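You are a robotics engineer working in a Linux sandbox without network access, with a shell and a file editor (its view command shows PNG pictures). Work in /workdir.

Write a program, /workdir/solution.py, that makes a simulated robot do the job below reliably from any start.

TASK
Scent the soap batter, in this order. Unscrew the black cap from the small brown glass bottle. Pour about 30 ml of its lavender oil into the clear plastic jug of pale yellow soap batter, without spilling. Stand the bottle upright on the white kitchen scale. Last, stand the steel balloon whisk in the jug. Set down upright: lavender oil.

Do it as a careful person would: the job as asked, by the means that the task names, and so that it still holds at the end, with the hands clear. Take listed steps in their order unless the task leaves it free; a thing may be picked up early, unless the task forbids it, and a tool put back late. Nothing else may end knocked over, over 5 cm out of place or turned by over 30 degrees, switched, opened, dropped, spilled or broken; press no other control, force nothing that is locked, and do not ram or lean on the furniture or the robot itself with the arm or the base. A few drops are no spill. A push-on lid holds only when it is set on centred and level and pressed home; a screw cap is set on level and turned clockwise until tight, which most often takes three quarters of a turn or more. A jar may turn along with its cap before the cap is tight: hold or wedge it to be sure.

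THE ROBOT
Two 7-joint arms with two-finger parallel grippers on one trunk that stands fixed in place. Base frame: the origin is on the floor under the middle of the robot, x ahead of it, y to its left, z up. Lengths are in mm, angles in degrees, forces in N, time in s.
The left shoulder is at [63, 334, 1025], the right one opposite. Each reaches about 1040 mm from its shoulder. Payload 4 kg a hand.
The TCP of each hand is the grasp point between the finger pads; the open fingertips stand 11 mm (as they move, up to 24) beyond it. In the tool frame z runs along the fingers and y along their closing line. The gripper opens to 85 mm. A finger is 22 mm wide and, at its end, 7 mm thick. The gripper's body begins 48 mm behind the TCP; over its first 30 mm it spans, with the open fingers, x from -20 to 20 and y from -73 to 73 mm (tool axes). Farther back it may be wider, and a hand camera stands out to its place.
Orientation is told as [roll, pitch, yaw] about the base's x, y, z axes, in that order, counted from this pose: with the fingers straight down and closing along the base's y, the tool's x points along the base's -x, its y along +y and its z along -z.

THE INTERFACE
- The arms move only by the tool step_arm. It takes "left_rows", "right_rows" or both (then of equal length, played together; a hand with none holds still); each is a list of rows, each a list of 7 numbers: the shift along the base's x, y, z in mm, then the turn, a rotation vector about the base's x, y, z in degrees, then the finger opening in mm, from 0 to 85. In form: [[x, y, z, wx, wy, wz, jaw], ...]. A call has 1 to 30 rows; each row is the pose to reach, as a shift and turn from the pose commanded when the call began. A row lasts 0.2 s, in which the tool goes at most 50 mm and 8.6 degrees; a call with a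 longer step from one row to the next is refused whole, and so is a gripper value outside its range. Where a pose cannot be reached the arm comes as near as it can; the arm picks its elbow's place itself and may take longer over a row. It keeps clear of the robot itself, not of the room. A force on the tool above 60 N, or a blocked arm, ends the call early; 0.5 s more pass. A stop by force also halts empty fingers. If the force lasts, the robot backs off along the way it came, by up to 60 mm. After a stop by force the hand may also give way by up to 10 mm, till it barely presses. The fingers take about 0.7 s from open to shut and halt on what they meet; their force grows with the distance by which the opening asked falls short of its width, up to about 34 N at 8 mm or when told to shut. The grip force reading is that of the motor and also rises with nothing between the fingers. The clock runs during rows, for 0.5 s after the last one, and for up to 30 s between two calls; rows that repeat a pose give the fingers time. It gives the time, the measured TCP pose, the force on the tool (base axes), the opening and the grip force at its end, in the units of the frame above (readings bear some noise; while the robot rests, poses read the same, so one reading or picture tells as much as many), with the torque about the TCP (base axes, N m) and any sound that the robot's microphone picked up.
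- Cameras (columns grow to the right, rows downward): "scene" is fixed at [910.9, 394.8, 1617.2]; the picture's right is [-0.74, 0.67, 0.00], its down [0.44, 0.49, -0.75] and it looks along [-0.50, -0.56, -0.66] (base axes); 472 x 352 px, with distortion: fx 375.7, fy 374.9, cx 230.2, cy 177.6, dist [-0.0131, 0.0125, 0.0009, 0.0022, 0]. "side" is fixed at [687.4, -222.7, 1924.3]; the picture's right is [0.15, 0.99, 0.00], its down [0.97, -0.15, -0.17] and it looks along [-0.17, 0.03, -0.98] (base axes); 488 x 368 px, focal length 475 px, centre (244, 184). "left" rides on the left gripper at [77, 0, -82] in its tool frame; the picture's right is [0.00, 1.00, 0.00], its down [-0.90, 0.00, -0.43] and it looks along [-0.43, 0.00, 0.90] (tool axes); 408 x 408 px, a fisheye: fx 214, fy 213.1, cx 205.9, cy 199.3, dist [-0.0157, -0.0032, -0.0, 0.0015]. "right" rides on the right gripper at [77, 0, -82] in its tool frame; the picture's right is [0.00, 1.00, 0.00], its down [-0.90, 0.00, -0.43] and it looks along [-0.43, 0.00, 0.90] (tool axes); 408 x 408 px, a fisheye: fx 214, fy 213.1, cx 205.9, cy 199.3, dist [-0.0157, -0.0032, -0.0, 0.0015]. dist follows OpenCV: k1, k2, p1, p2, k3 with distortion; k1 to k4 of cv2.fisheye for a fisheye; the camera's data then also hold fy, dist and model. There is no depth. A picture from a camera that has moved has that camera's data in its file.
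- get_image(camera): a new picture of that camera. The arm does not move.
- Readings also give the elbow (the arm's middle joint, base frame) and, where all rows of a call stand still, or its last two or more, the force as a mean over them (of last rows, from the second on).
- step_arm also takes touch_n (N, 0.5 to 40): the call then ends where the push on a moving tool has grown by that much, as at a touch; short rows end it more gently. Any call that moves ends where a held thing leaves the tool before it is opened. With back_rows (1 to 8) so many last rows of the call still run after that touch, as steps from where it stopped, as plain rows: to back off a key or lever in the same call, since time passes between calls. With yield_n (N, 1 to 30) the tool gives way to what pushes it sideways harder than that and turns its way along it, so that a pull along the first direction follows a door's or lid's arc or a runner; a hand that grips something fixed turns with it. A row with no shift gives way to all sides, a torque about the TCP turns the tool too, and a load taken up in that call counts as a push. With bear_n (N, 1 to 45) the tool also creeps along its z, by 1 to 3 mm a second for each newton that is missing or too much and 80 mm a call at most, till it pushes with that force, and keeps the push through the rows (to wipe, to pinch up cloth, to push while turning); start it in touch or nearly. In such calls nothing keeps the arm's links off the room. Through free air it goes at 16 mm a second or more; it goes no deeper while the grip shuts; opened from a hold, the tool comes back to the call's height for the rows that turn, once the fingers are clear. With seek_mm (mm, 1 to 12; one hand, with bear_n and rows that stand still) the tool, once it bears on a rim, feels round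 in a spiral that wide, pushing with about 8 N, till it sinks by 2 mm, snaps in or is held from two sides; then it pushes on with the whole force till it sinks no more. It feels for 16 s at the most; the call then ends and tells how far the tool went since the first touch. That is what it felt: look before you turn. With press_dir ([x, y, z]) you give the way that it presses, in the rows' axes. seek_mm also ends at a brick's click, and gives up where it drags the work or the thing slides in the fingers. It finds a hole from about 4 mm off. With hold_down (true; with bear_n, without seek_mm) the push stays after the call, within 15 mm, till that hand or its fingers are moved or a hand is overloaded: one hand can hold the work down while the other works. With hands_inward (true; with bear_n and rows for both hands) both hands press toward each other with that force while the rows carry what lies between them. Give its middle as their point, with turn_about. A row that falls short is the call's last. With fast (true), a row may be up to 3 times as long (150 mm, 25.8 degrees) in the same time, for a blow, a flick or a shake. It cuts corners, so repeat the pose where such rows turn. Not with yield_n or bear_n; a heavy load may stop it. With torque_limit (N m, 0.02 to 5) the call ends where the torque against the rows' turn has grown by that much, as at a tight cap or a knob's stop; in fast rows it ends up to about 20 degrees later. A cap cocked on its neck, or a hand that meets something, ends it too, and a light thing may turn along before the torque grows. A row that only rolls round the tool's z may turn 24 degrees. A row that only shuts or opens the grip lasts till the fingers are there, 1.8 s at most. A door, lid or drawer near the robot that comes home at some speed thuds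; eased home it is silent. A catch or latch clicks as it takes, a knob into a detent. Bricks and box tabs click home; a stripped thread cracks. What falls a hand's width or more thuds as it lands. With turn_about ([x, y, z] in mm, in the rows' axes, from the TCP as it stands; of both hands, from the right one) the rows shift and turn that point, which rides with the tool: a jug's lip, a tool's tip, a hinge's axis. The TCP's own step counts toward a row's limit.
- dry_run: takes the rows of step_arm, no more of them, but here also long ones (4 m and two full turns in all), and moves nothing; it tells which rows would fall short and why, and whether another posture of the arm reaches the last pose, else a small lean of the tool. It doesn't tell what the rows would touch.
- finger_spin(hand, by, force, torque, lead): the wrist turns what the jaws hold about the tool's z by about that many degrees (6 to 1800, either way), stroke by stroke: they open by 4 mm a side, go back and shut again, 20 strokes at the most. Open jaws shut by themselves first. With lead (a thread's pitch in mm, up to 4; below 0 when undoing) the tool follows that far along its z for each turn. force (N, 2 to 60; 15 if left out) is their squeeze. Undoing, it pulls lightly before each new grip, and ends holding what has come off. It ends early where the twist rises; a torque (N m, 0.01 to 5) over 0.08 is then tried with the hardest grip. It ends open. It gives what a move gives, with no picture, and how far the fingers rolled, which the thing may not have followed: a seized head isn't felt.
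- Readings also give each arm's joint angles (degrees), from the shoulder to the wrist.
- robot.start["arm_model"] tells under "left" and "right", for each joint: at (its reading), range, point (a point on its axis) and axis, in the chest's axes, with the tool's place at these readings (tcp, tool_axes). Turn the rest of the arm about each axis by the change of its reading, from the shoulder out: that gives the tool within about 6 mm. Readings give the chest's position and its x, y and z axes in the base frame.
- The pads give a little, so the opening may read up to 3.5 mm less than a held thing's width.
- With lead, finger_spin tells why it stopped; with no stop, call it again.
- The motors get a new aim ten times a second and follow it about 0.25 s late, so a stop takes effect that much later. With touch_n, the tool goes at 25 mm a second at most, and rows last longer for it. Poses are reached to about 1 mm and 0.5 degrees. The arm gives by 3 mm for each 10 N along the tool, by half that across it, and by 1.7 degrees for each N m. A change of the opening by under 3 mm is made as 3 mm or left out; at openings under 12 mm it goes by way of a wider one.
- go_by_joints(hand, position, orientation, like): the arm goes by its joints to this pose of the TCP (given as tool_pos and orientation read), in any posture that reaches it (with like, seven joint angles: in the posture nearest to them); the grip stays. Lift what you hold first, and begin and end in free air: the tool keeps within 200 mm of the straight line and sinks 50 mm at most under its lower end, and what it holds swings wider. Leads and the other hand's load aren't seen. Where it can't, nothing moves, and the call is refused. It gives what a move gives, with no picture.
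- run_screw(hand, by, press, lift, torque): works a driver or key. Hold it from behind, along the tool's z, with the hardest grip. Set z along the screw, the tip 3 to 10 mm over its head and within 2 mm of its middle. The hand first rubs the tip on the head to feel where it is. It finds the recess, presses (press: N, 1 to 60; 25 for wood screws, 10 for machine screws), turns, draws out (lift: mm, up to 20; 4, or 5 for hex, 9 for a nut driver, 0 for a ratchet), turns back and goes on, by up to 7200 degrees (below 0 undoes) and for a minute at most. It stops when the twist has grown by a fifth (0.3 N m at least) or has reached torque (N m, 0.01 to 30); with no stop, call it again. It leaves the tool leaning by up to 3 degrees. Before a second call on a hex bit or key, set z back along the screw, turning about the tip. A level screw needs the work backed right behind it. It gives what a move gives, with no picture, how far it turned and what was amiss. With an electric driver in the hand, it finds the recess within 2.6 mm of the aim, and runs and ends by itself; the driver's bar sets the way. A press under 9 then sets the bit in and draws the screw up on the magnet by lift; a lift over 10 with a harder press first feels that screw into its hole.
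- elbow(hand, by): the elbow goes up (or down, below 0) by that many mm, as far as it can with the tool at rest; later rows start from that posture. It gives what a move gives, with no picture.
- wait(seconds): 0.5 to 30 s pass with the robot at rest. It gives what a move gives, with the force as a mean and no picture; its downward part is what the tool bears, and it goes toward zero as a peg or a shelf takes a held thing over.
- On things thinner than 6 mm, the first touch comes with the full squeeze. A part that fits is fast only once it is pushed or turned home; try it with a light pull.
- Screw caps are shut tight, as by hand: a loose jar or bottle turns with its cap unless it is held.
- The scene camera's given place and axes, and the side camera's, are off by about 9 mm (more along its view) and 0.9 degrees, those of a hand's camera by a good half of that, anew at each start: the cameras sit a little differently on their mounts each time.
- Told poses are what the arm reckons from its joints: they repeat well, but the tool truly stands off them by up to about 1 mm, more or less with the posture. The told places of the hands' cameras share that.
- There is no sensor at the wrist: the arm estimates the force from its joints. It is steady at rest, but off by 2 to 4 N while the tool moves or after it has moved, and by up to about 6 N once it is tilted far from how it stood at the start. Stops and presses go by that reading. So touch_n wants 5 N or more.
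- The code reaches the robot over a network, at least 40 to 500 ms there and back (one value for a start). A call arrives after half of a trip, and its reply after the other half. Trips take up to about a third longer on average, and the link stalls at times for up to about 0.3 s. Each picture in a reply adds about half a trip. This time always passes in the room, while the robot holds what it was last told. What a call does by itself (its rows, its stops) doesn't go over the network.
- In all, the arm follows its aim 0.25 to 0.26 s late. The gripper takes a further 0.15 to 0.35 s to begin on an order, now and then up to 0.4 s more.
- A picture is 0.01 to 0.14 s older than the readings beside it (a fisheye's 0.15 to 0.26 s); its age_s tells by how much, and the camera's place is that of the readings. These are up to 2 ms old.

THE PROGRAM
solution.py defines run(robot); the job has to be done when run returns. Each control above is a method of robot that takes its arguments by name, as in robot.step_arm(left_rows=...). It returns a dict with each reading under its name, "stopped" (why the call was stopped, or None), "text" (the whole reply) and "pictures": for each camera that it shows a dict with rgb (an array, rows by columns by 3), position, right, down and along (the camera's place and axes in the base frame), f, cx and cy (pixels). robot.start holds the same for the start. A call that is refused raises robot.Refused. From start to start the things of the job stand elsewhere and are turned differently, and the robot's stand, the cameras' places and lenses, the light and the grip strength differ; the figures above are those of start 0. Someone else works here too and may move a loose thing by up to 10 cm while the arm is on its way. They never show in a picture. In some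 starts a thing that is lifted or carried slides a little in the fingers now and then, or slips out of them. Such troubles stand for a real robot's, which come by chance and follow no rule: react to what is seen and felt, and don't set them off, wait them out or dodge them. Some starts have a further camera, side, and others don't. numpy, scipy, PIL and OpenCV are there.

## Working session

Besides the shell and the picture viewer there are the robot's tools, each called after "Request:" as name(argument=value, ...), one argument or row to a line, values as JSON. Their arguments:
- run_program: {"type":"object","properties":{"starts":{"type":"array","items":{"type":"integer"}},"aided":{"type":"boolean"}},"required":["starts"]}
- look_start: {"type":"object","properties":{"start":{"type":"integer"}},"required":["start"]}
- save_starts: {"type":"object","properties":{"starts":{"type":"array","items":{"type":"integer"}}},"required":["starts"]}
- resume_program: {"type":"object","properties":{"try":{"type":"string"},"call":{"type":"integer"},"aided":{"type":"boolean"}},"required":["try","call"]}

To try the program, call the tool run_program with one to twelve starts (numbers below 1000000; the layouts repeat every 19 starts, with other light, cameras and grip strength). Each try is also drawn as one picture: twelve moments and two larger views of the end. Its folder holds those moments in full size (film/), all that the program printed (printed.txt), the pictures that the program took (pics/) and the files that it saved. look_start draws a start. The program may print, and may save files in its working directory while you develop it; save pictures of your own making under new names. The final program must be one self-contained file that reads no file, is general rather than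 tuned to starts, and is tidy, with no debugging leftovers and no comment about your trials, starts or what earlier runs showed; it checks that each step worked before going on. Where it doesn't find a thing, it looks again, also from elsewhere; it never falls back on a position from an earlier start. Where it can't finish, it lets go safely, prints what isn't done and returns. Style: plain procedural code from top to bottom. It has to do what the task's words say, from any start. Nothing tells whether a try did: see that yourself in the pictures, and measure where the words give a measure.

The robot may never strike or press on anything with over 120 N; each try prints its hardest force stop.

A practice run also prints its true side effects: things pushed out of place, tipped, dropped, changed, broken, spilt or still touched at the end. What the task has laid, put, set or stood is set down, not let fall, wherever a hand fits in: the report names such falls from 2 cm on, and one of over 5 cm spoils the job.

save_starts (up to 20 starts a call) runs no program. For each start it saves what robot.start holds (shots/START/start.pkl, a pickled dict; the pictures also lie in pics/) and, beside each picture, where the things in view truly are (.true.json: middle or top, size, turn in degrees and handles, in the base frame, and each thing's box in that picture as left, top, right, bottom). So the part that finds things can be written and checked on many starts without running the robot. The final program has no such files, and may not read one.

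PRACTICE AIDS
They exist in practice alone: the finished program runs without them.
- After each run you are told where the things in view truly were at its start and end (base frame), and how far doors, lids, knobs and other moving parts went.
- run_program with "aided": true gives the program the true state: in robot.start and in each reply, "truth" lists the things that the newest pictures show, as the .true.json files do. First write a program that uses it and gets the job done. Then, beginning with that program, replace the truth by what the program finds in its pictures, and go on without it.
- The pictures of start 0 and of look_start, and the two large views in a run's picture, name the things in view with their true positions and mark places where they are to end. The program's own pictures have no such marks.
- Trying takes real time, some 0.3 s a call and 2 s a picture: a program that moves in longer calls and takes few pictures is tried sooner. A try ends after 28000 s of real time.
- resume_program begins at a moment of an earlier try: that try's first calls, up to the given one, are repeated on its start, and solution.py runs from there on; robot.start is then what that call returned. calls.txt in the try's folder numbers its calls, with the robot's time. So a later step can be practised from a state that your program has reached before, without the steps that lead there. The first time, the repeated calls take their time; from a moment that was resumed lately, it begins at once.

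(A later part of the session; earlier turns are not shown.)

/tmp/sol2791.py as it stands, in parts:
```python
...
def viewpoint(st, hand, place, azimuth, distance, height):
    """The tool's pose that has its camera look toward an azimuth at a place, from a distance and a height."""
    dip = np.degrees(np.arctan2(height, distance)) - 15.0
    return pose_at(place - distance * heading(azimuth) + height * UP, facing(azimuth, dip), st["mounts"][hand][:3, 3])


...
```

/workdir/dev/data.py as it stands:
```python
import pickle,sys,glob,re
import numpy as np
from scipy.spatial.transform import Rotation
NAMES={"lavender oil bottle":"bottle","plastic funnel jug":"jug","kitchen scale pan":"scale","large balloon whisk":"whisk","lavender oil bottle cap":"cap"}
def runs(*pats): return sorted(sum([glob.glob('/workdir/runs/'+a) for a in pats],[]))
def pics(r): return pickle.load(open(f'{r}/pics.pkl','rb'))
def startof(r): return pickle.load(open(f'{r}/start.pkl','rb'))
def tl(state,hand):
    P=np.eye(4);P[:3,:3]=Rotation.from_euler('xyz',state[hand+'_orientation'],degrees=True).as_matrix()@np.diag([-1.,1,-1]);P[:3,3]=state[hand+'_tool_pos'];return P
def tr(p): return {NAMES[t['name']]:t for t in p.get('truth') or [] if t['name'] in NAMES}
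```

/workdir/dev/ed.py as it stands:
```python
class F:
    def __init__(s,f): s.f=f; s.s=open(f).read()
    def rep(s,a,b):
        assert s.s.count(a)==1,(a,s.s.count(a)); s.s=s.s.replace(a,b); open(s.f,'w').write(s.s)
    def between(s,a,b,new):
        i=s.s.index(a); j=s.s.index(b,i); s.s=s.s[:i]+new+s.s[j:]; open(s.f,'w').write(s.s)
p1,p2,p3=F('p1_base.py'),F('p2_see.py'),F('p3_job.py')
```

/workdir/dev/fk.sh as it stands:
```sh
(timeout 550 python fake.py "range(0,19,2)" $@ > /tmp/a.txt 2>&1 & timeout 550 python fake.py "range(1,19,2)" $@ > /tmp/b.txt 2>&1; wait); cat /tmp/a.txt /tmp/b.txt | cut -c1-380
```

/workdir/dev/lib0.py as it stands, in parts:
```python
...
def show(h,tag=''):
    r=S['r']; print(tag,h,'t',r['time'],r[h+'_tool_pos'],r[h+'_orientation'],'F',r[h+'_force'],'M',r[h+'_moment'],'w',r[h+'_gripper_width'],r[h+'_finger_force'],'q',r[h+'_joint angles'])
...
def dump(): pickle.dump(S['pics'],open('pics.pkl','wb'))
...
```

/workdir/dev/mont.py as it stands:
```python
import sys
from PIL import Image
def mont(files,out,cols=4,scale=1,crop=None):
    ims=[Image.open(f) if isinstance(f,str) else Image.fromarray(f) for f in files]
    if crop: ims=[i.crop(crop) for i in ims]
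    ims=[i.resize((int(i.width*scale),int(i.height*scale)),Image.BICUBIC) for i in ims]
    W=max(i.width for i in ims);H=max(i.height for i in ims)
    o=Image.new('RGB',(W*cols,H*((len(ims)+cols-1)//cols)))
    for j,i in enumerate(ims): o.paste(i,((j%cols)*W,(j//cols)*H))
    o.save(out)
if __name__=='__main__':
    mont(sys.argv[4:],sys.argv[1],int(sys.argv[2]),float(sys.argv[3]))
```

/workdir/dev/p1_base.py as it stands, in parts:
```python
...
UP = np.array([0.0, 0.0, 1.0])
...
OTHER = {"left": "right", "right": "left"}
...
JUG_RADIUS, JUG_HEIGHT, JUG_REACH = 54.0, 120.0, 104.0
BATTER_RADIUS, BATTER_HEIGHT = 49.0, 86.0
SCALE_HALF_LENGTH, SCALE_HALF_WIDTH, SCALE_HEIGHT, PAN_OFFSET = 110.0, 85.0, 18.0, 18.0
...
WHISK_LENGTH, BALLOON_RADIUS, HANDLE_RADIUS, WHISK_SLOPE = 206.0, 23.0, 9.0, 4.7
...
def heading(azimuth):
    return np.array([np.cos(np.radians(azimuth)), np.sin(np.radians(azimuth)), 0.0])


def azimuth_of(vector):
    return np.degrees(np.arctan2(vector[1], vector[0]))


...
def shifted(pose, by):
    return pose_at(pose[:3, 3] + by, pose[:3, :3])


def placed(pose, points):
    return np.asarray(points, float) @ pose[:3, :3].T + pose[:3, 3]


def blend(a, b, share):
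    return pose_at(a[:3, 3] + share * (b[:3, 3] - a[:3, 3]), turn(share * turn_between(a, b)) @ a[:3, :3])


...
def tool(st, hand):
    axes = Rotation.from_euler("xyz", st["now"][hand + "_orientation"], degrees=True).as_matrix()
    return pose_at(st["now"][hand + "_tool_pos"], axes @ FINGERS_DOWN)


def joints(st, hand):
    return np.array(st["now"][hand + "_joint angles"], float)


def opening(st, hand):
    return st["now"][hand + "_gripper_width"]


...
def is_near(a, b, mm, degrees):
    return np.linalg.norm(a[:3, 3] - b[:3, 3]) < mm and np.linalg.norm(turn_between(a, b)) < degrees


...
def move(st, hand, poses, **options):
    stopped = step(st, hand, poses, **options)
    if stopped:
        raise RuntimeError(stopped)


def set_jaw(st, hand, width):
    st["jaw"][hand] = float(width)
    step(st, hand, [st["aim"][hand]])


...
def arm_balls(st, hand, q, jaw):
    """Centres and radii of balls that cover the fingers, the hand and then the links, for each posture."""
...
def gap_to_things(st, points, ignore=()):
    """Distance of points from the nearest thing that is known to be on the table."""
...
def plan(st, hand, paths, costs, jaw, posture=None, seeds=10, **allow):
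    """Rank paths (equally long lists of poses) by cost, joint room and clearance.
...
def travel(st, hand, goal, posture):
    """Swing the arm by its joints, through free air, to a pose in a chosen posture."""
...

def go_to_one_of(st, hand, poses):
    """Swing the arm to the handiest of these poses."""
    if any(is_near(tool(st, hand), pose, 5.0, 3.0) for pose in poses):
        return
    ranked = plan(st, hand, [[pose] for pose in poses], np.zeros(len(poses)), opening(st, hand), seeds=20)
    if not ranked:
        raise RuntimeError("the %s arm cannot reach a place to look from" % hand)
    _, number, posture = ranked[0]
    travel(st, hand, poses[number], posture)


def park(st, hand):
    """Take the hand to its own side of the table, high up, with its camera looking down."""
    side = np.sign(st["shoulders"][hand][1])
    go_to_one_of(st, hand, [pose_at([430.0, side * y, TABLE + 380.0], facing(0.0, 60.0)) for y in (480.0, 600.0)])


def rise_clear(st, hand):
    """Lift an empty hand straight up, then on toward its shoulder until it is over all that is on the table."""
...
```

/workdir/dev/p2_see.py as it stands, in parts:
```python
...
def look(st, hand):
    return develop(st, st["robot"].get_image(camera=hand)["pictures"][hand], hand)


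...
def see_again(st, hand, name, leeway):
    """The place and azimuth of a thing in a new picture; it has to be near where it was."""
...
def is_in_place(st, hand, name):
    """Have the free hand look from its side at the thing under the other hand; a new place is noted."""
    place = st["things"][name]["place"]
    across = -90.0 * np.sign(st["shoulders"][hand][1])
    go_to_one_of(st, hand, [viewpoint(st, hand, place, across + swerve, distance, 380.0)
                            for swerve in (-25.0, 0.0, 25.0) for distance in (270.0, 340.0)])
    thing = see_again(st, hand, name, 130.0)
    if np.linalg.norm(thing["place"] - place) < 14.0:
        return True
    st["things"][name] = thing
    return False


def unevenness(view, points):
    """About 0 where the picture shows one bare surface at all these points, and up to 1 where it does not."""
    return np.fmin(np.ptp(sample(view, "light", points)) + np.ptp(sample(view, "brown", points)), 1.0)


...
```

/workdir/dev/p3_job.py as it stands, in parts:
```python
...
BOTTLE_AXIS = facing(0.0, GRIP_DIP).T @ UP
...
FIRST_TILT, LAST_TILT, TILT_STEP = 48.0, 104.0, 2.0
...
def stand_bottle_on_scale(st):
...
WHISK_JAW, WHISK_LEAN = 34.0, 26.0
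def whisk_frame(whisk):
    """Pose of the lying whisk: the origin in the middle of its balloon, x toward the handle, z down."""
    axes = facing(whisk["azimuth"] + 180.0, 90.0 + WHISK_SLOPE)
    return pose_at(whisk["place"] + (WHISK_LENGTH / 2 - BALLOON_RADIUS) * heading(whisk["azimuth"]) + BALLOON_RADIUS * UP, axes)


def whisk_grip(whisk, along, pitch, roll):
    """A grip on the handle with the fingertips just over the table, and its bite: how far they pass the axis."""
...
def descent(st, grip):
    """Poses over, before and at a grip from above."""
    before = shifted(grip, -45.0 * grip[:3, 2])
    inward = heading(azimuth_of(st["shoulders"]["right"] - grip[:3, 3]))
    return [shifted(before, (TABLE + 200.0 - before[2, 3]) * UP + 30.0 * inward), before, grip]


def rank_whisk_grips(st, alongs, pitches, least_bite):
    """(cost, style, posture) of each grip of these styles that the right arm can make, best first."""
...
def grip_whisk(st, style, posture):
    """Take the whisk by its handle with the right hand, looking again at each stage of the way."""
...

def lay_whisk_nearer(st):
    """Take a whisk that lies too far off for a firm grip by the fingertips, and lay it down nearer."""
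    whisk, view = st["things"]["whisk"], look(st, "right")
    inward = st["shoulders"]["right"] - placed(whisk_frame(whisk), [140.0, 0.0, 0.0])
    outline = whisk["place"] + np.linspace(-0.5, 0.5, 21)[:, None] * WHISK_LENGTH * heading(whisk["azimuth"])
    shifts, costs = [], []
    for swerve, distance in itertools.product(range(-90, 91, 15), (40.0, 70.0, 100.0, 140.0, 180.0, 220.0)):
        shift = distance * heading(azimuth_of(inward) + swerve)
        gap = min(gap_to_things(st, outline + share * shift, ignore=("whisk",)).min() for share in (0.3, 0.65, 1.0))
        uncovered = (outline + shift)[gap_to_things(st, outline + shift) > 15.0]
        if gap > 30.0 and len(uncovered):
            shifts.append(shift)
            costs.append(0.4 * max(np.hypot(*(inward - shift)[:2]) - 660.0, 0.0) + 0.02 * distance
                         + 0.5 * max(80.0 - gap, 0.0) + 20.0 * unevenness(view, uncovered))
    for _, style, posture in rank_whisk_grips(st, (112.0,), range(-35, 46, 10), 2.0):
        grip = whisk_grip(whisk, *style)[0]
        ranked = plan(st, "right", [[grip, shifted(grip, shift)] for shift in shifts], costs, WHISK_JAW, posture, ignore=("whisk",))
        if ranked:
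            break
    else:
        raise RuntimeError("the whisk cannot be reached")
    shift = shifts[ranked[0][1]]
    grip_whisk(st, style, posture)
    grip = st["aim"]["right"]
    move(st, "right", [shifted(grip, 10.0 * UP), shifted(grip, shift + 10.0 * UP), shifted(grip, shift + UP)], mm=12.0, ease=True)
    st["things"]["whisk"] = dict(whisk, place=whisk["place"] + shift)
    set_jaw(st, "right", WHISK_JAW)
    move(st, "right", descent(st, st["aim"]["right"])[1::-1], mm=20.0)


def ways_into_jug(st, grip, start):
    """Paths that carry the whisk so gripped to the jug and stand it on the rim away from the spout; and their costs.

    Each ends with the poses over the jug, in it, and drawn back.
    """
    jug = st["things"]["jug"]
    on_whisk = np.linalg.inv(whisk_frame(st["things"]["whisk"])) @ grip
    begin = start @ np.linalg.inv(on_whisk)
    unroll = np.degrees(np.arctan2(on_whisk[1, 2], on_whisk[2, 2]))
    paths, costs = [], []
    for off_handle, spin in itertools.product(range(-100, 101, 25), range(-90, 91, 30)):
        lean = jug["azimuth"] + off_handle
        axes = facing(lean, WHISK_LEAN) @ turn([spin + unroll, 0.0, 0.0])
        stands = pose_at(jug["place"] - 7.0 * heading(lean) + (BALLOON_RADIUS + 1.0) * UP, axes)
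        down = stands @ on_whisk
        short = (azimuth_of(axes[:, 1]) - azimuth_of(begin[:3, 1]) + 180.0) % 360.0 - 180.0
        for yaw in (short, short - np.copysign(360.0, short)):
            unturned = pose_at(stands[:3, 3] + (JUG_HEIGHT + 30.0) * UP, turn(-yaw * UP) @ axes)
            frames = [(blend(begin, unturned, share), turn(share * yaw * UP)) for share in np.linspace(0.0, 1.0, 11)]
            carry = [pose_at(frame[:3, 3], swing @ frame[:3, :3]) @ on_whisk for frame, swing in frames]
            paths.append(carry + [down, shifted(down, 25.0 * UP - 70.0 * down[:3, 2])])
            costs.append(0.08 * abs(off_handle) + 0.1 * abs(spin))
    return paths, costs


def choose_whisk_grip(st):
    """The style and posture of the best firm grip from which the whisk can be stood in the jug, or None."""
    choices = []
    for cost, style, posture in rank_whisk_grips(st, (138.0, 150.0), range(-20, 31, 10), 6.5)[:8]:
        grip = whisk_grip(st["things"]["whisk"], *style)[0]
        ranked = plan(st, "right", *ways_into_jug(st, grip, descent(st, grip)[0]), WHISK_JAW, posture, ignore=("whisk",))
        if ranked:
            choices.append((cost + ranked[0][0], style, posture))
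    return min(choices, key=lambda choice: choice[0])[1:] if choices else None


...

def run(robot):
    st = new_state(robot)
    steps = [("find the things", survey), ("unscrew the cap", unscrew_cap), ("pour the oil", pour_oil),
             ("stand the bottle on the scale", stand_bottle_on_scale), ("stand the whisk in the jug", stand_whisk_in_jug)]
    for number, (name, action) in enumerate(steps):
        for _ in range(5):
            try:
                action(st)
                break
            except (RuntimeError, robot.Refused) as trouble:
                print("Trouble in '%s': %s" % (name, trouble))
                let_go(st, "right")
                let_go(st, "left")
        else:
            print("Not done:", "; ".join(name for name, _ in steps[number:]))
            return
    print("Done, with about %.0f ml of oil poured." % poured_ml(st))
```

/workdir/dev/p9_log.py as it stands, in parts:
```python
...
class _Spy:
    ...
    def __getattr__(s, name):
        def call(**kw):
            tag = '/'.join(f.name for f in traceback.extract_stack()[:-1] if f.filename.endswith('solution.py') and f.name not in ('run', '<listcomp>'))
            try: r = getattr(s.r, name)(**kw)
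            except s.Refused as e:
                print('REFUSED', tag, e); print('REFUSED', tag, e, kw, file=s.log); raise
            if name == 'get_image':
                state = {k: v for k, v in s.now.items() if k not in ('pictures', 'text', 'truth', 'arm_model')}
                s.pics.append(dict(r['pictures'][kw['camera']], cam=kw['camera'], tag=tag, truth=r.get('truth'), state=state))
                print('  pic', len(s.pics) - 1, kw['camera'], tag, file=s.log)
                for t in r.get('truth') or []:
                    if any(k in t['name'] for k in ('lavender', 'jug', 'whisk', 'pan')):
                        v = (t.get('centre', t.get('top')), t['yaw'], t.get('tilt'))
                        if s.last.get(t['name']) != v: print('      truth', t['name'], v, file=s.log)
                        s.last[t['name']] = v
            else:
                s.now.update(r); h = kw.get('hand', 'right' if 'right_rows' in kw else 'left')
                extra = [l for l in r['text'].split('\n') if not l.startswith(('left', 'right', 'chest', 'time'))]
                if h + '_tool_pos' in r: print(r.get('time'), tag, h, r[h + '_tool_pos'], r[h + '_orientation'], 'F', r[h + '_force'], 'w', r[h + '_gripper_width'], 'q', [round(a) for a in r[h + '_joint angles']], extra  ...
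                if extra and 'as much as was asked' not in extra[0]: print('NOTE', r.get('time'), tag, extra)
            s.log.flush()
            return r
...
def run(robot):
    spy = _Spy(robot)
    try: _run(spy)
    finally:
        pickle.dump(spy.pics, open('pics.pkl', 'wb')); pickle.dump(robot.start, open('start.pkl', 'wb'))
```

```bash
cd /workdir/dev; python - <<'E'
from ed import *
p1.between('def go_to_one_of','def park','''def go_to_one_of(st, hand, poses):
    """Swing the arm to the handiest of these poses; the earlier ones are preferred."""
    if any(is_near(tool(st, hand), pose, 5.0, 3.0) for pose in poses):
        return
    ranked = plan(st, hand, [[pose] for pose in poses], 2.0 * np.arange(len(poses)), opening(st, hand), seeds=20)
    if not ranked:
        raise RuntimeError("the %s arm cannot reach a place to look from" % hand)
    _, number, posture = ranked[0]
    travel(st, hand, poses[number], posture)


''')
p2.rep('''    go_to_one_of(st, hand, [viewpoint(st, hand, place, across + swerve, distance, 380.0)
                            for swerve in (-25.0, 0.0, 25.0) for distance in (270.0, 340.0)])
''','''    centres, radii = arm_balls(st, OTHER[hand], joints(st, OTHER[hand])[None], 0.0)
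    poses = []
    for swerve, distance in itertools.product((0.0, -25.0, 25.0, -50.0, 50.0, -75.0, 75.0), (270.0, 350.0, 440.0)):
        pose = viewpoint(st, hand, place, across + swerve, distance, 380.0)
        sight_line = np.linspace((pose @ st["mounts"][hand])[:3, 3], place, 16)[:-3, None]
        if (np.linalg.norm(sight_line - centres, axis=2) - radii).min() > 25.0:
            poses.append(pose)
    go_to_one_of(st, hand, poses)
''')
E
for m in "" "jug 0" "jug 1" "jug2 1" "scale 1"; do echo == $m; sh fk.sh $m | grep -E "Trouble|free_spot|Error|Not done| -[0-9]+ [a-z]"; done
```

```text
==
== jug 0
0 cpu 7 t 358 5 lower_until_touch moved jug [ 521. -551.  800.] | Trouble in 'stand the bottle on the scale': the bottle cannot be carried to where it has to go | grip_whisk(138.0, -10, 0.0) bite 10.2 | Done
== jug 1
2 cpu 4 t 316 -3 lower_until_touch moved jug [ 369. -207.  800.] | grip_whisk(138.0, -20, 0.0) bite 8.6 | Done
18 cpu 6 t 386 7 lower_until_touch moved jug [ 567. -375.  800.] | grip_whisk(138.0, -20, 0.0) bite 8.6 | Trouble in 'stand the whisk in the jug': the left arm cannot reach a place to look from | grip_whisk(138.0, -10, -6.0) bite 7.8 | Done
== jug2 1
18 cpu 6 t 382 7 lower_until_touch grip_whisk(138.0, -20, 0.0) bite 8.6 | moved jug [ 493. -268.  800.] | Trouble in 'stand the whisk in the jug': the left arm cannot reach a place to look from | grip_whisk(138.0, -10, -6.0) bite 7.8 | Done
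== scale 1
```

```bash
cd /workdir/dev; cat > p8_weigh.py <<'E'
_pour = pour_oil
def pour_oil(st):
    if not st.get("weighed"):
        stand_bottle_on_scale(st); st["weighed"] = True
    _pour(st)


E
python - <<'E'
from ed import *
f=F('p9_log.py')
f.rep('''def run(robot):
    spy''','''_ST = []
def _wrap(name, show):
    f = globals()[name]
    def g(*a, **k):
        r = f(*a, **k)
        if name == 'new_state': _ST.append(r)
        else: print('    =', name, show(r, *a), file=_ST[0]['robot'].log)
        return r
    globals()[name] = g
_wrap('new_state', None)
_wrap('best_match', lambda r, st, v, n, near, reach, *a: (n, reach, r[0] and (r[0]['place'].round(1).tolist(), round(float(r[0]['azimuth']))), round(float(r[1]), 2)))
_wrap('oil_falls', lambda r, st: (round(r, 2), round(float(np.degrees(np.arccos((tool(st, 'left')[:3, :3] @ BOTTLE_AXIS)[2]))), 1)))
_wrap('standing_whisk_score', lambda r, *a: round(float(r), 2))
_wrap('calibrate', lambda r, *a: r)
_wrap('grip_whisk', lambda r, st, style, q: style)
def run(robot):
    spy''')
f.rep("pickle.dump(robot.start, open('start.pkl', 'wb'))","pickle.dump(robot.start, open('start.pkl', 'wb'))\n        st = _ST[0]; pickle.dump((st['mounts'], st['white']), open('cal.pkl', 'wb')); pickle.dump(st['things'], open('things.pkl', 'wb'))\n        print('flow', ' '.join('%.0f' % (9 * x) for x in st['flow']), 'to', FIRST_TILT + TILT_STEP * len(st['flow']))")
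f.rep("('run', '<listcomp>')","('run', '<listcomp>', 'g', '<genexpr>')")
E
cat p1_base.py p2_see.py p3_job.py p9_log.py > ../solution.py; python -m pyflakes ../solution.py; wc ../solution.py
```

```text
 1258  7710 62877 ../solution.py
python3.13: No module named pyflakes
```

Request:
run_program(
  starts=[32,27],
  aided=true,
)

```text
start 32: the program ran to its end; ended at 414 s after 245 calls; force stops 0; side effects: none; picture: runs/013_start32/film.png
truly, at the start (base frame, mm): lavender oil bottle middle [462.0, -13.0, 842.0], turned 34.0 degrees; plastic funnel jug middle [469.0, -189.0, 860.0], turned -102.0 degrees; kitchen scale pan top [548.0, 230.0, 818.0], turned -90.0 degrees; large balloon whisk middle [809.0, -104.0, 817.0], turned -168.0 degrees; lavender oil bottle cap middle [462.0, -13.0, 880.0], turned 34.0 degrees; kitchen scale tare button middle [444.0, 175.0, 819.0], slid to -0.0 (shut 0.0, open 2.0); kitchen scale middle [530.0, 230.0, 809.0], turned -90.0 degrees; steel measuring tablespoon middle [692.0, 189.0, 804.0], turned -82.0 degrees
truly, at the end (base frame, mm): lavender oil bottle middle [550.0, 235.0, 860.0], turned 55.0 degrees; plastic funnel jug middle [469.0, -189.0, 860.0], turned -102.0 degrees; kitchen scale pan top [548.0, 230.0, 818.0], turned -90.0 degrees; large balloon whisk middle [445.0, -188.0, 893.0], turned -31.0 degrees; kitchen scale tare button middle [444.0, 175.0, 819.0], slid to -0.0 (shut 0.0, open 2.0); kitchen scale middle [530.0, 230.0, 809.0], turned -90.0 degrees; lavender oil bottle cap middle [611.0, -162.0, 807.0], turned 5.0 degrees; steel measuring tablespoon middle [692.0, 189.0, 804.0], turned -82.0 degrees
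truly, parts that move: kitchen scale tare button slides from 0 (shut) to 2 (open) mm: -0 at the start, -0 to -0 on the way, -0 at the end; alcohol spray bottle trigger turns from 0 (shut) to 20 (open) degrees: -0 at the start, -0 to -0 on the way, -0 at the end; turbo button slides from 0 (shut) to 2 (open) mm: -0 at the start, -0 to -0 on the way, -0 at the end; blend button slides from 0 (shut) to 2 (open) mm: -0 at the start, -0 to -0 on the way, -0 at the end; mixing disc turns from 0 (shut) to 360 (open) degrees: -0 at the start, -0 to -0 on the way, -0 at the end
Done, with about 30 ml of oil poured.
flow -9 -9 -9 -9 -9 -9 -9 -9 -9 -9 -7 -9 9 9 9 9 9 9 9 9 9 to 90.0

start 27: the program ran to its end; ended at 406 s after 257 calls; force stops 0; side effects: none; picture: runs/013_start27/film.png
truly, at the start (base frame, mm): lavender oil bottle middle [348.0, 35.0, 842.0], turned -4.0 degrees; plastic funnel jug middle [457.0, -378.0, 860.0], turned -16.0 degrees; kitchen scale pan top [498.0, 180.0, 818.0], turned -90.0 degrees; large balloon whisk middle [727.0, -246.0, 817.0], turned -166.0 degrees; lavender oil bottle cap middle [348.0, 35.0, 880.0], turned -4.0 degrees; kitchen scale tare button middle [394.0, 125.0, 819.0], slid to -0.0 (shut 0.0, open 2.0); kitchen scale middle [480.0, 180.0, 809.0], turned -90.0 degrees; steel measuring tablespoon middle [642.0, 139.0, 804.0], turned -82.0 degrees; alcohol spray bottle trigger middle [810.0, 231.0, 980.0], turned to -0.0 degrees (shut 0.0, open 20.0); alcohol spray bottle middle [810.0, 200.0, 912.0], turned -90.0 degrees
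truly, at the end (base frame, mm): lavender oil bottle middle [498.0, 185.0, 860.0], turned 20.0 degrees; plastic funnel jug middle [457.0, -376.0, 860.0], turned -16.0 degrees; kitchen scale pan top [498.0, 180.0, 818.0], turned -90.0 degrees; large balloon whisk middle [480.0, -363.0, 892.0], turned -144.0 degrees; lavender oil bottle cap middle [451.0, -89.0, 807.0], turned -34.0 degrees; steel measuring tablespoon middle [642.0, 139.0, 804.0], turned -82.0 degrees; kitchen scale middle [480.0, 180.0, 809.0], turned -90.0 degrees
truly, parts that move: kitchen scale tare button slides from 0 (shut) to 2 (open) mm: -0 at the start, -0 to -0 on the way, -0 at the end; alcohol spray bottle trigger turns from 0 (shut) to 20 (open) degrees: -0 at the start, -0 to -0 on the way, -0 at the end; mixing disc turns from 0 (shut) to 360 (open) degrees: -0 at the start, -0 to -0 on the way, 0 at the end; turbo button slides from 0 (shut) to 2 (open) mm: -0 at the start, -0 to -0 on the way, -0 at the end; blend button slides from 0 (shut) to 2 (open) mm: -0 at the start, -0 to -0 on the way, -0 at the end
NOTE 202.2 pour_oil/carry_bottle/move/step ['stopped in row 9 (left hand): the held thing left the tool; the commanded pose is now the measured one']
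Trouble in 'pour the oil': stopped in row 9 (left hand): the held thing left the tool; the commanded pose is now the measured one
Done, with about 30 ml of oil poured.
flow -9 -9 -9 -9 -9 -9 -9 -9 -9 -9 -9 -9 -4 9 9 8 9 2 9 -2 -4 -3 to 92.0
```

View /workdir/runs/013_start27/film.png

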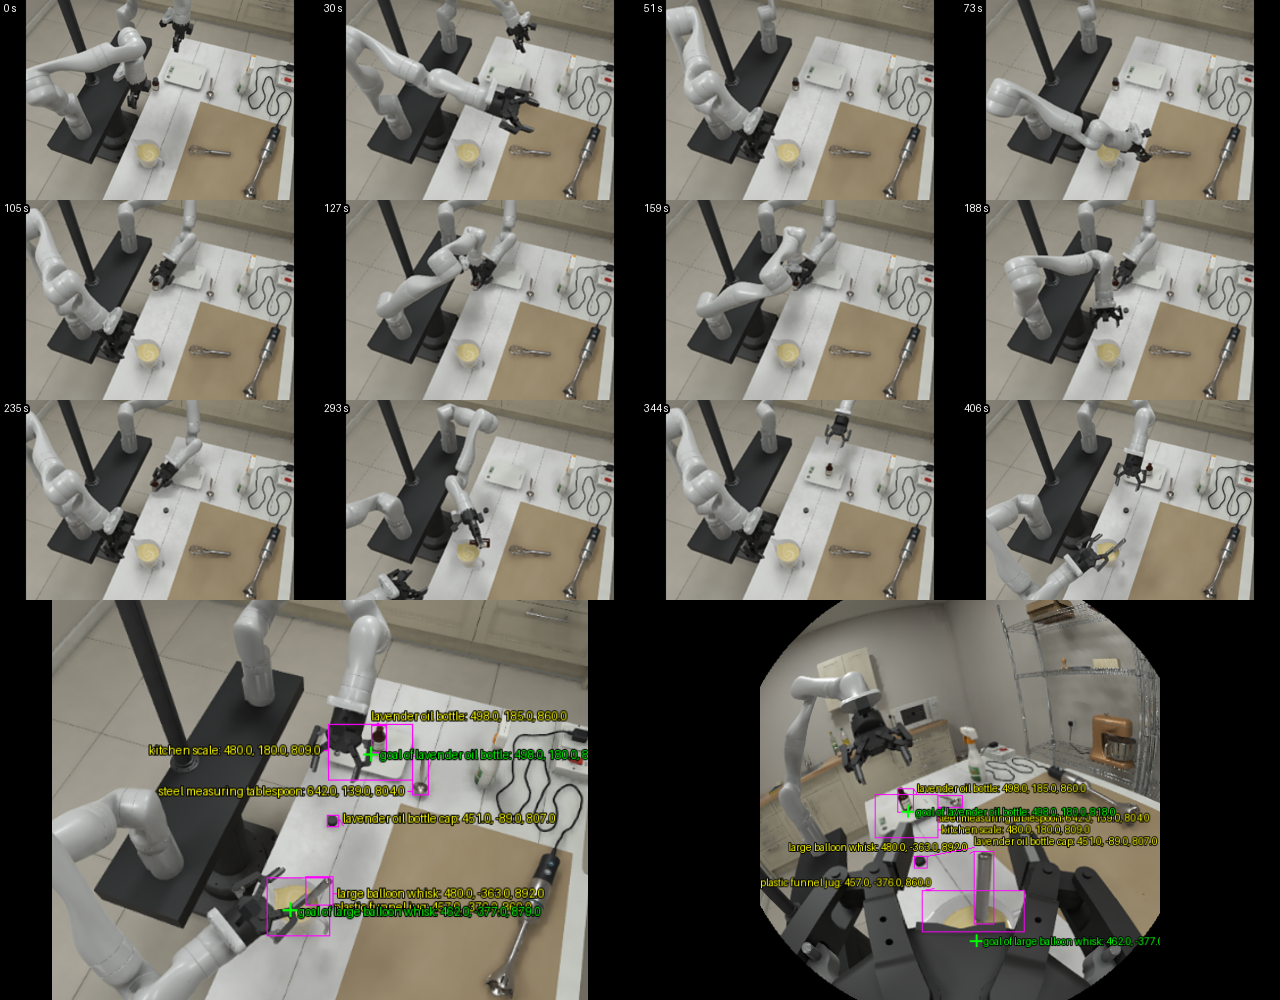

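```bash
cd /workdir; for s in 27 32; do grep -E "^    =|touch" runs/013_start$s/log.txt | grep -v "oil_falls (-1.0" | cut -c1-170; done; cd dev; cat > m2.py <<'E'
from data import *
from mont import mont
ims=[]
for x in runs(sys.argv[1]):
    P=[p for p in pics(x) if re.search(sys.argv[2],p['tag'])]; ims+=[p['rgb'] for p in eval('P['+sys.argv[3]+']')]
mont(ims,'a.png',int(sys.argv[4]) if len(sys.argv)>4 else 4,float(sys.argv[5]) if len(sys.argv)>5 else .9,eval(sys.argv[6]) if len(sys.argv)>6 else None)
E
python m2.py 013_start27 oil_falls '-16:' 4 1 '(0,60,408,300)'
```

```text
    = calibrate True
    = calibrate True
    = best_match ('scale', 520.0, ([481.5, 180.6, 800.0], 2), 0.78)
    = best_match ('scale', 140.0, ([480.1, 182.8, 800.0], 2), 0.81)
    = best_match ('jug', 520.0, ([465.5, -378.5, 800.0], 342), 0.6)
    = best_match ('jug', 140.0, ([463.2, -378.5, 800.0], 342), 0.72)
    = best_match ('whisk', 520.0, ([733.5, -245.1, 800.0], 195), 0.7)
    = best_match ('whisk', 140.0, ([733.9, -245.5, 800.0], 195), 0.66)
    = best_match ('bottle', 520.0, ([352.0, 36.2, 800.0], 0), 0.51)
    = best_match ('bottle', 140.0, ([348.0, 34.5, 800.0], 0), 0.7)
    = best_match ('bottle', 32.0, ([347.3, 34.5, 800.0], 0), 0.85)
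    = best_match ('bottle', 24.0, ([348.7, 36.0, 800.0], 0), 0.75)
    = best_match ('bottle', 20.0, ([348.7, 35.2, 800.0], 0), 0.64)
    = best_match ('bottle', 22.0, ([348.7, 34.8, 800.0], 0), 0.52)
177.9 unscrew_cap/put_cap_down/lower_until_touch/step right [451.0, -87.8, 823.8] [0.0, 0.2, 69.7] F [1.0, 0.5, 0.2] w 28.4 q [-6, 57, -68, 100, -121, -66, -11] ["stopped
179.2 unscrew_cap/put_cap_down/lower_until_touch/step right [451.2, -87.8, 823.9] [-0.1, 0.2, 69.6] F [0.9, 0.9, 0.4] w 28.4 q [-6, 57, -68, 100, -121, -66, -11] ["stoppe
    = best_match ('jug', 140.0, ([464.0, -381.0, 800.0], 344), 0.73)
    = best_match ('bottle', 140.0, ([348.2, 26.3, 800.0], 0), 0.76)
    = best_match ('bottle', 32.0, ([347.0, 24.3, 800.0], 0), 0.66)
    = best_match ('bottle', 24.0, ([348.4, 26.8, 800.0], 0), 0.69)
    = best_match ('bottle', 20.0, ([347.4, 25.6, 800.0], 0), 0.66)
    = best_match ('jug', 140.0, ([463.8, -378.5, 800.0], 342), 0.72)
    = best_match ('jug', 142.0, ([461.5, -374.5, 800.0], 71), 0.45)
    = oil_falls (-0.39, 74.0)
    = oil_falls (1.0, 75.9)
    = oil_falls (1.0, 78.0)
    = oil_falls (0.94, 79.8)
    = oil_falls (1.0, 81.8)
    = oil_falls (0.23, 83.8)
    = oil_falls (1.0, 85.7)
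    = oil_falls (-0.26, 87.8)
    = oil_falls (-0.43, 89.9)
    = oil_falls (-0.37, 91.7)
    = best_match ('scale', 142.0, ([478.1, 185.2, 800.0], 1), 0.92)
331.6 stand_bottle_on_scale/set_bottle_down/lower_until_touch/step left [498.5, 188.2, 860.7] [-0.2, 65.0, 90.1] F [3.1, -1.9, -0.7] w 39.2 q [-44, 63, -43, 103, -34, 48,
332.9 stand_bottle_on_scale/set_bottle_down/lower_until_touch/step left [498.3, 188.7, 860.7] [-0.2, 65.0, 90.1] F [3.8, -2.0, -1.0] w 39.2 q [-44, 63, -43, 103, -34, 48,
    = best_match ('bottle', 140.0, ([498.3, 184.4, 818.0], 0), 0.77)
    = best_match ('jug', 140.0, ([463.2, -377.0, 800.0], 344), 0.72)
    = best_match ('whisk', 140.0, ([734.2, -245.5, 800.0], 196), 0.65)
    = best_match ('whisk', 32.0, ([732.3, -244.2, 800.0], 195), 0.54)
    = best_match ('whisk', 24.0, ([730.8, -244.2, 800.0], 194), 0.4)
    = grip_whisk (138.0, -20, 0.0)
    = best_match ('jug', 142.0, ([459.8, -387.2, 800.0], 248), 0.41)
398.5 stand_whisk_in_jug/lower_until_touch/step right [500.3, -360.3, 951.7] [-75.7, 76.8, 166.5] F [0.6, 0.4, 1.5] w 17.6 q [-67, 60, -31, 109, -59, 69, 142] ["stopped i
399.7 stand_whisk_in_jug/lower_until_touch/step right [500.1, -360.3, 951.9] [-76.2, 77.1, 166.0] F [0.9, -0.3, 1.8] w 17.6 q [-67, 60, -31, 109, -59, 69, 142] ["stopped 
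    = standing_whisk_score 0.84
    = calibrate True
    = calibrate True
    = best_match ('scale', 520.0, ([533.3, 232.9, 800.0], 1), 0.8)
    = best_match ('scale', 140.0, ([530.8, 233.6, 800.0], 2), 0.76)
    = best_match ('jug', 520.0, ([470.5, -189.2, 800.0], 256), 0.51)
    = best_match ('jug', 140.0, ([469.2, -195.5, 800.0], 256), 0.64)
    = best_match ('whisk', 520.0, ([815.2, -99.6, 800.0], 192), 0.6)
    = best_match ('whisk', 140.0, ([811.9, -102.6, 800.0], 192), 0.72)
    = best_match ('bottle', 520.0, ([465.5, -11.0, 800.0], 0), 0.92)
    = best_match ('bottle', 140.0, ([463.8, -12.8, 800.0], 0), 0.82)
    = best_match ('bottle', 32.0, ([462.4, -14.9, 800.0], 0), 0.92)
    = best_match ('bottle', 24.0, ([462.2, -13.0, 800.0], 0), 0.85)
    = best_match ('bottle', 20.0, ([461.9, -13.4, 800.0], 0), 0.74)
    = best_match ('bottle', 22.0, ([462.2, -12.9, 800.0], 0), 0.44)
170.1 unscrew_cap/put_cap_down/lower_until_touch/step right [609.8, -161.5, 823.5] [0.0, 0.2, 89.9] F [3.6, -1.9, 1.6] w 28.8 q [35, 51, 35, 76, -30, 62, -86] ["stopped i
171.4 unscrew_cap/put_cap_down/lower_until_touch/step right [610.0, -161.7, 823.5] [0.0, 0.2, 89.9] F [3.4, -1.6, 2.5] w 28.8 q [35, 51, 35, 76, -30, 62, -86] ["stopped i
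    = best_match ('jug', 140.0, ([469.2, -195.8, 800.0], 258), 0.63)
    = best_match ('jug', 142.0, ([466.5, -189.2, 800.0], 252), 0.38)
    = oil_falls (-0.83, 70.2)
    = oil_falls (1.0, 74.0)
    = oil_falls (1.0, 76.1)
    = oil_falls (1.0, 78.1)
    = oil_falls (1.0, 79.9)
    = oil_falls (1.0, 82.2)
    = oil_falls (1.0, 84.3)
    = oil_falls (1.0, 86.1)
    = oil_falls (1.0, 88.0)
    = oil_falls (1.0, 90.2)
    = best_match ('scale', 142.0, ([525.1, 234.2, 800.0], 1), 0.93)
280.7 stand_bottle_on_scale/set_bottle_down/lower_until_touch/step left [547.8, 239.3, 861.0] [0.4, 64.9, 110.4] F [-0.4, -0.9, 2.3] w 38.7 q [-17, 51, 10, 110, 99, -74, 
282.0 stand_bottle_on_scale/set_bottle_down/lower_until_touch/step left [547.6, 239.5, 861.0] [0.1, 65.1, 110.2] F [-0.6, -1.2, 3.1] w 38.7 q [-18, 51, 10, 110, 99, -74, 
    = best_match ('bottle', 140.0, ([550.5, 232.5, 818.0], 0), 0.84)
    = best_match ('jug', 140.0, ([467.2, -191.2, 800.0], 257), 0.68)
    = best_match ('whisk', 140.0, ([809.6, -102.2, 800.0], 194), 0.61)
    = best_match ('whisk', 32.0, ([811.3, -101.1, 800.0], 192), 0.69)
    = best_match ('whisk', 24.0, ([811.3, -103.1, 800.0], 193), 0.5)
    = grip_whisk (112.0, -25, 0.0)
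    = best_match ('whisk', 140.0, ([781.8, -238.3, 800.0], 193), 0.73)
    = best_match ('whisk', 32.0, ([781.0, -237.1, 800.0], 193), 0.54)
    = best_match ('whisk', 24.0, ([780.3, -238.1, 800.0], 192), 0.41)
    = grip_whisk (138.0, -20, 0.0)
    = best_match ('jug', 142.0, ([468.5, -205.5, 800.0], 249), 0.49)
    = best_match ('jug', 142.0, ([468.8, -205.0, 800.0], 252), 0.53)
405.7 stand_whisk_in_jug/lower_until_touch/step right [429.4, -189.9, 950.1] [77.7, 76.8, 19.6] F [0.4, -2.6, 4.6] w 17.7 q [-32, 68, -35, 84, -32, 94, 149] ["stopped in 
407.0 stand_whisk_in_jug/lower_until_touch/step right [430.0, -189.9, 950.3] [78.0, 77.0, 19.8] F [2.8, -0.6, 5.0] w 17.7 q [-32, 68, -36, 84, -32, 94, 148] ["stopped in 
    = standing_whisk_score 0.32
    = standing_whisk_score 0.66
```

View /workdir/dev/a.png

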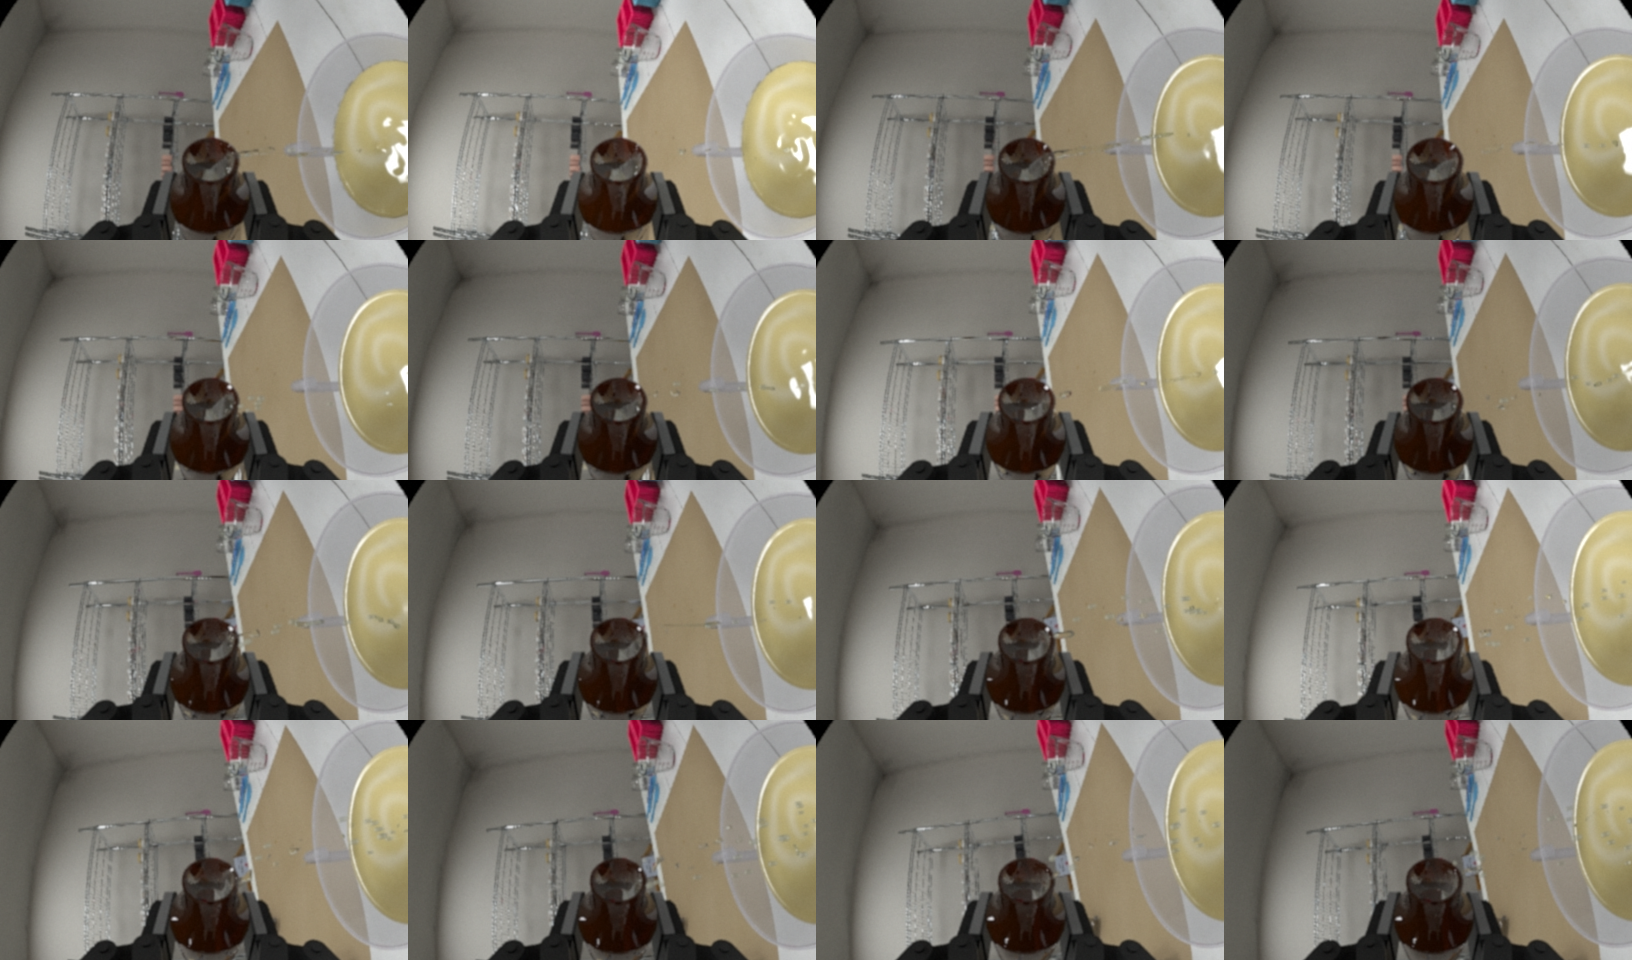

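```bash
cd /workdir/dev; python - <<'E'
from ed import *
p1.rep('49.0, 86.0','49.0, 88.0')
p2.rep('''    thing = see_again(st, hand, name, 130.0)
    if np.linalg.norm(thing["place"] - place) < 14.0:
        return True
    st["things"][name] = thing
''','''    seen = see_again(st, hand, name, 130.0)["place"]
    if np.linalg.norm(seen - place) < 18.0:
        return True
    st["things"][name]["place"] = seen
''')
p3.rep('range(-20, 31, 10), 6.5','range(-10, 31, 10), 6.5')
p3.between('def lay_whisk_nearer','def ways_into_jug','''def nearer_lies(st, view):
    """Free places and azimuths to which the whisk can be drawn over the table, and their costs."""
    whisk, shoulder = st["things"]["whisk"], st["shoulders"]["right"]
    frame, spine = whisk_frame(whisk), np.arange(-20.0, 181.0, 10.0)[:, None] * heading(0.0)
    lies, costs = [], []
    for swerve, distance, twist in itertools.product(range(-90, 91, 30), (10.0, 50.0, 100.0, 150.0, 200.0), range(-90, 91, 30)):
        balloon = frame[:3, 3] - BALLOON_RADIUS * UP + distance * heading(azimuth_of(shoulder - whisk["place"]) + swerve)
        azimuth = whisk["azimuth"] + twist
        lie = {"place": balloon - (WHISK_LENGTH / 2 - BALLOON_RADIUS) * heading(azimuth), "azimuth": azimuth}
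        swept = np.array([placed(blend(frame, whisk_frame(lie), share), spine) for share in (0.3, 0.65, 1.0)])
        gap = gap_to_things(st, swept, ignore=("whisk",)).min()
        uncovered = swept[gap_to_things(st, swept) > 15.0]
        if gap > 35.0 and len(uncovered):
            lies.append(lie)
            costs.append(0.4 * max(np.hypot(*(swept[-1, -5] - shoulder)[:2]) - 660.0, 0.0) + 0.03 * (distance + abs(twist))
                         + 0.5 * max(80.0 - gap, 0.0) + 20.0 * unevenness(view, uncovered))
    return lies, costs


def lay_whisk_nearer(st):
    """Take a whisk that lies too far off for a firm grip by the fingertips, and lay it down nearer."""
    lies, costs = nearer_lies(st, look(st, "right"))
    for _, style, posture in rank_whisk_grips(st, (112.0,), range(-35, 46, 10), 2.0):
        grip = whisk_grip(st["things"]["whisk"], *style)[0]
        paths = [[blend(grip, whisk_grip(lie, *style)[0], share) for share in (0.0, 0.35, 0.7, 1.0)] for lie in lies]
        ranked = plan(st, "right", paths, costs, WHISK_JAW, posture, ignore=("whisk",))
        if ranked:
            break
    else:
        raise RuntimeError("the whisk cannot be reached")
    grip_whisk(st, style, posture)
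    down = shifted(paths[ranked[0][1]][-1], UP)
    move(st, "right", [shifted(st["aim"]["right"], 10.0 * UP), shifted(down, 10.0 * UP), down], mm=12.0, degrees=4.0, ease=True)
    st["things"]["whisk"] = lies[ranked[0][1]]
    set_jaw(st, "right", WHISK_JAW)
    move(st, "right", descent(st, down)[1:2], mm=15.0)
    rise_clear(st, "right")


''')
E
sh fk.sh;  for m in "whisk 0" "whisk 1"; do echo == $m; sh fk.sh $m | sed "s/Trouble in 'stand the whisk in the jug': the whisk is not seen where it was//" | grep -E "Trouble|free_spot|Error|Not done| -[0-9]+ [a-z]"; done; cat p1_base.py p2_see.py p3_job.py p8_weigh.py p9_log.py > ../solution.py
```

```text
0 cpu 5 t 290 5 lower_until_touch grip_whisk(138.0, -10, 0.0) bite 10.2 | Done
2 cpu 5 t 316 10 move lay_whisk_nearer | grip_whisk(112.0, -15, 0.0) bite 11.5 | grip_whisk(150.0, -10, 0.0) bite 9.2 | Done
4 cpu 6 t 317 10 move lay_whisk_nearer | grip_whisk(112.0, -5, 12.0) bite 8.5 | grip_whisk(138.0, 0, 0.0) bite 10.3 | Done
6 cpu 4 t 285 10 move grip_whisk(138.0, 0, 6.0) bite 7.9 | Done
8 cpu 4 t 297 7 set_jaw grip_whisk(138.0, -10, 0.0) bite 10.2 | Done
10 cpu 5 t 313 10 move lay_whisk_nearer | grip_whisk(112.0, -5, -12.0) bite 8.5 | grip_whisk(138.0, 0, -6.0) bite 7.9 | Done
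12 cpu 5 t 286 10 move grip_whisk(138.0, 10, 0.0) bite 8.7 | Done
14 cpu 5 t 303 8 move grip_whisk(138.0, 0, 0.0) bite 10.3 | Done
16 cpu 6 t 323 10 move lay_whisk_nearer | grip_whisk(112.0, 15, -12.0) bite 5.0 | grip_whisk(138.0, 0, 0.0) bite 10.3 | Done
18 cpu 6 t 324 10 move lay_whisk_nearer | grip_whisk(112.0, -15, 0.0) bite 11.5 | grip_whisk(150.0, -10, 0.0) bite 9.2 | Done
1 cpu 6 t 288 10 move grip_whisk(138.0, 0, 0.0) bite 10.3 | Done
3 cpu 5 t 296 7 lower_until_touch grip_whisk(138.0, 10, 0.0) bite 8.7 | Done
5 cpu 4 t 300 10 move grip_whisk(150.0, -10, 6.0) bite 6.8 | Done
7 cpu 6 t 325 10 move lay_whisk_nearer | grip_whisk(112.0, -5, -20.0) bite 5.4 | grip_whisk(138.0, 0, 0.0) bite 10.3 | Done
9 cpu 5 t 313 10 move lay_whisk_nearer | grip_whisk(112.0, -5, 12.0) bite 8.5 | grip_whisk(138.0, 10, 0.0) bite 8.7 | Done
11 cpu 6 t 291 10 move grip_whisk(138.0, 0, 0.0) bite 10.3 | Done
13 cpu 6 t 325 3 set_jaw lay_whisk_nearer | grip_whisk(112.0, -25, 0.0) bite 10.1 | grip_whisk(138.0, -10, 0.0) bite 10.2 | Done
15 cpu 5 t 290 6 turn_cap_off grip_whisk(150.0, -10, 0.0) bite 9.2 | Done
17 cpu 5 t 287 10 move grip_whisk(138.0, 0, 0.0) bite 10.3 | Done
== whisk 0
== whisk 1
```

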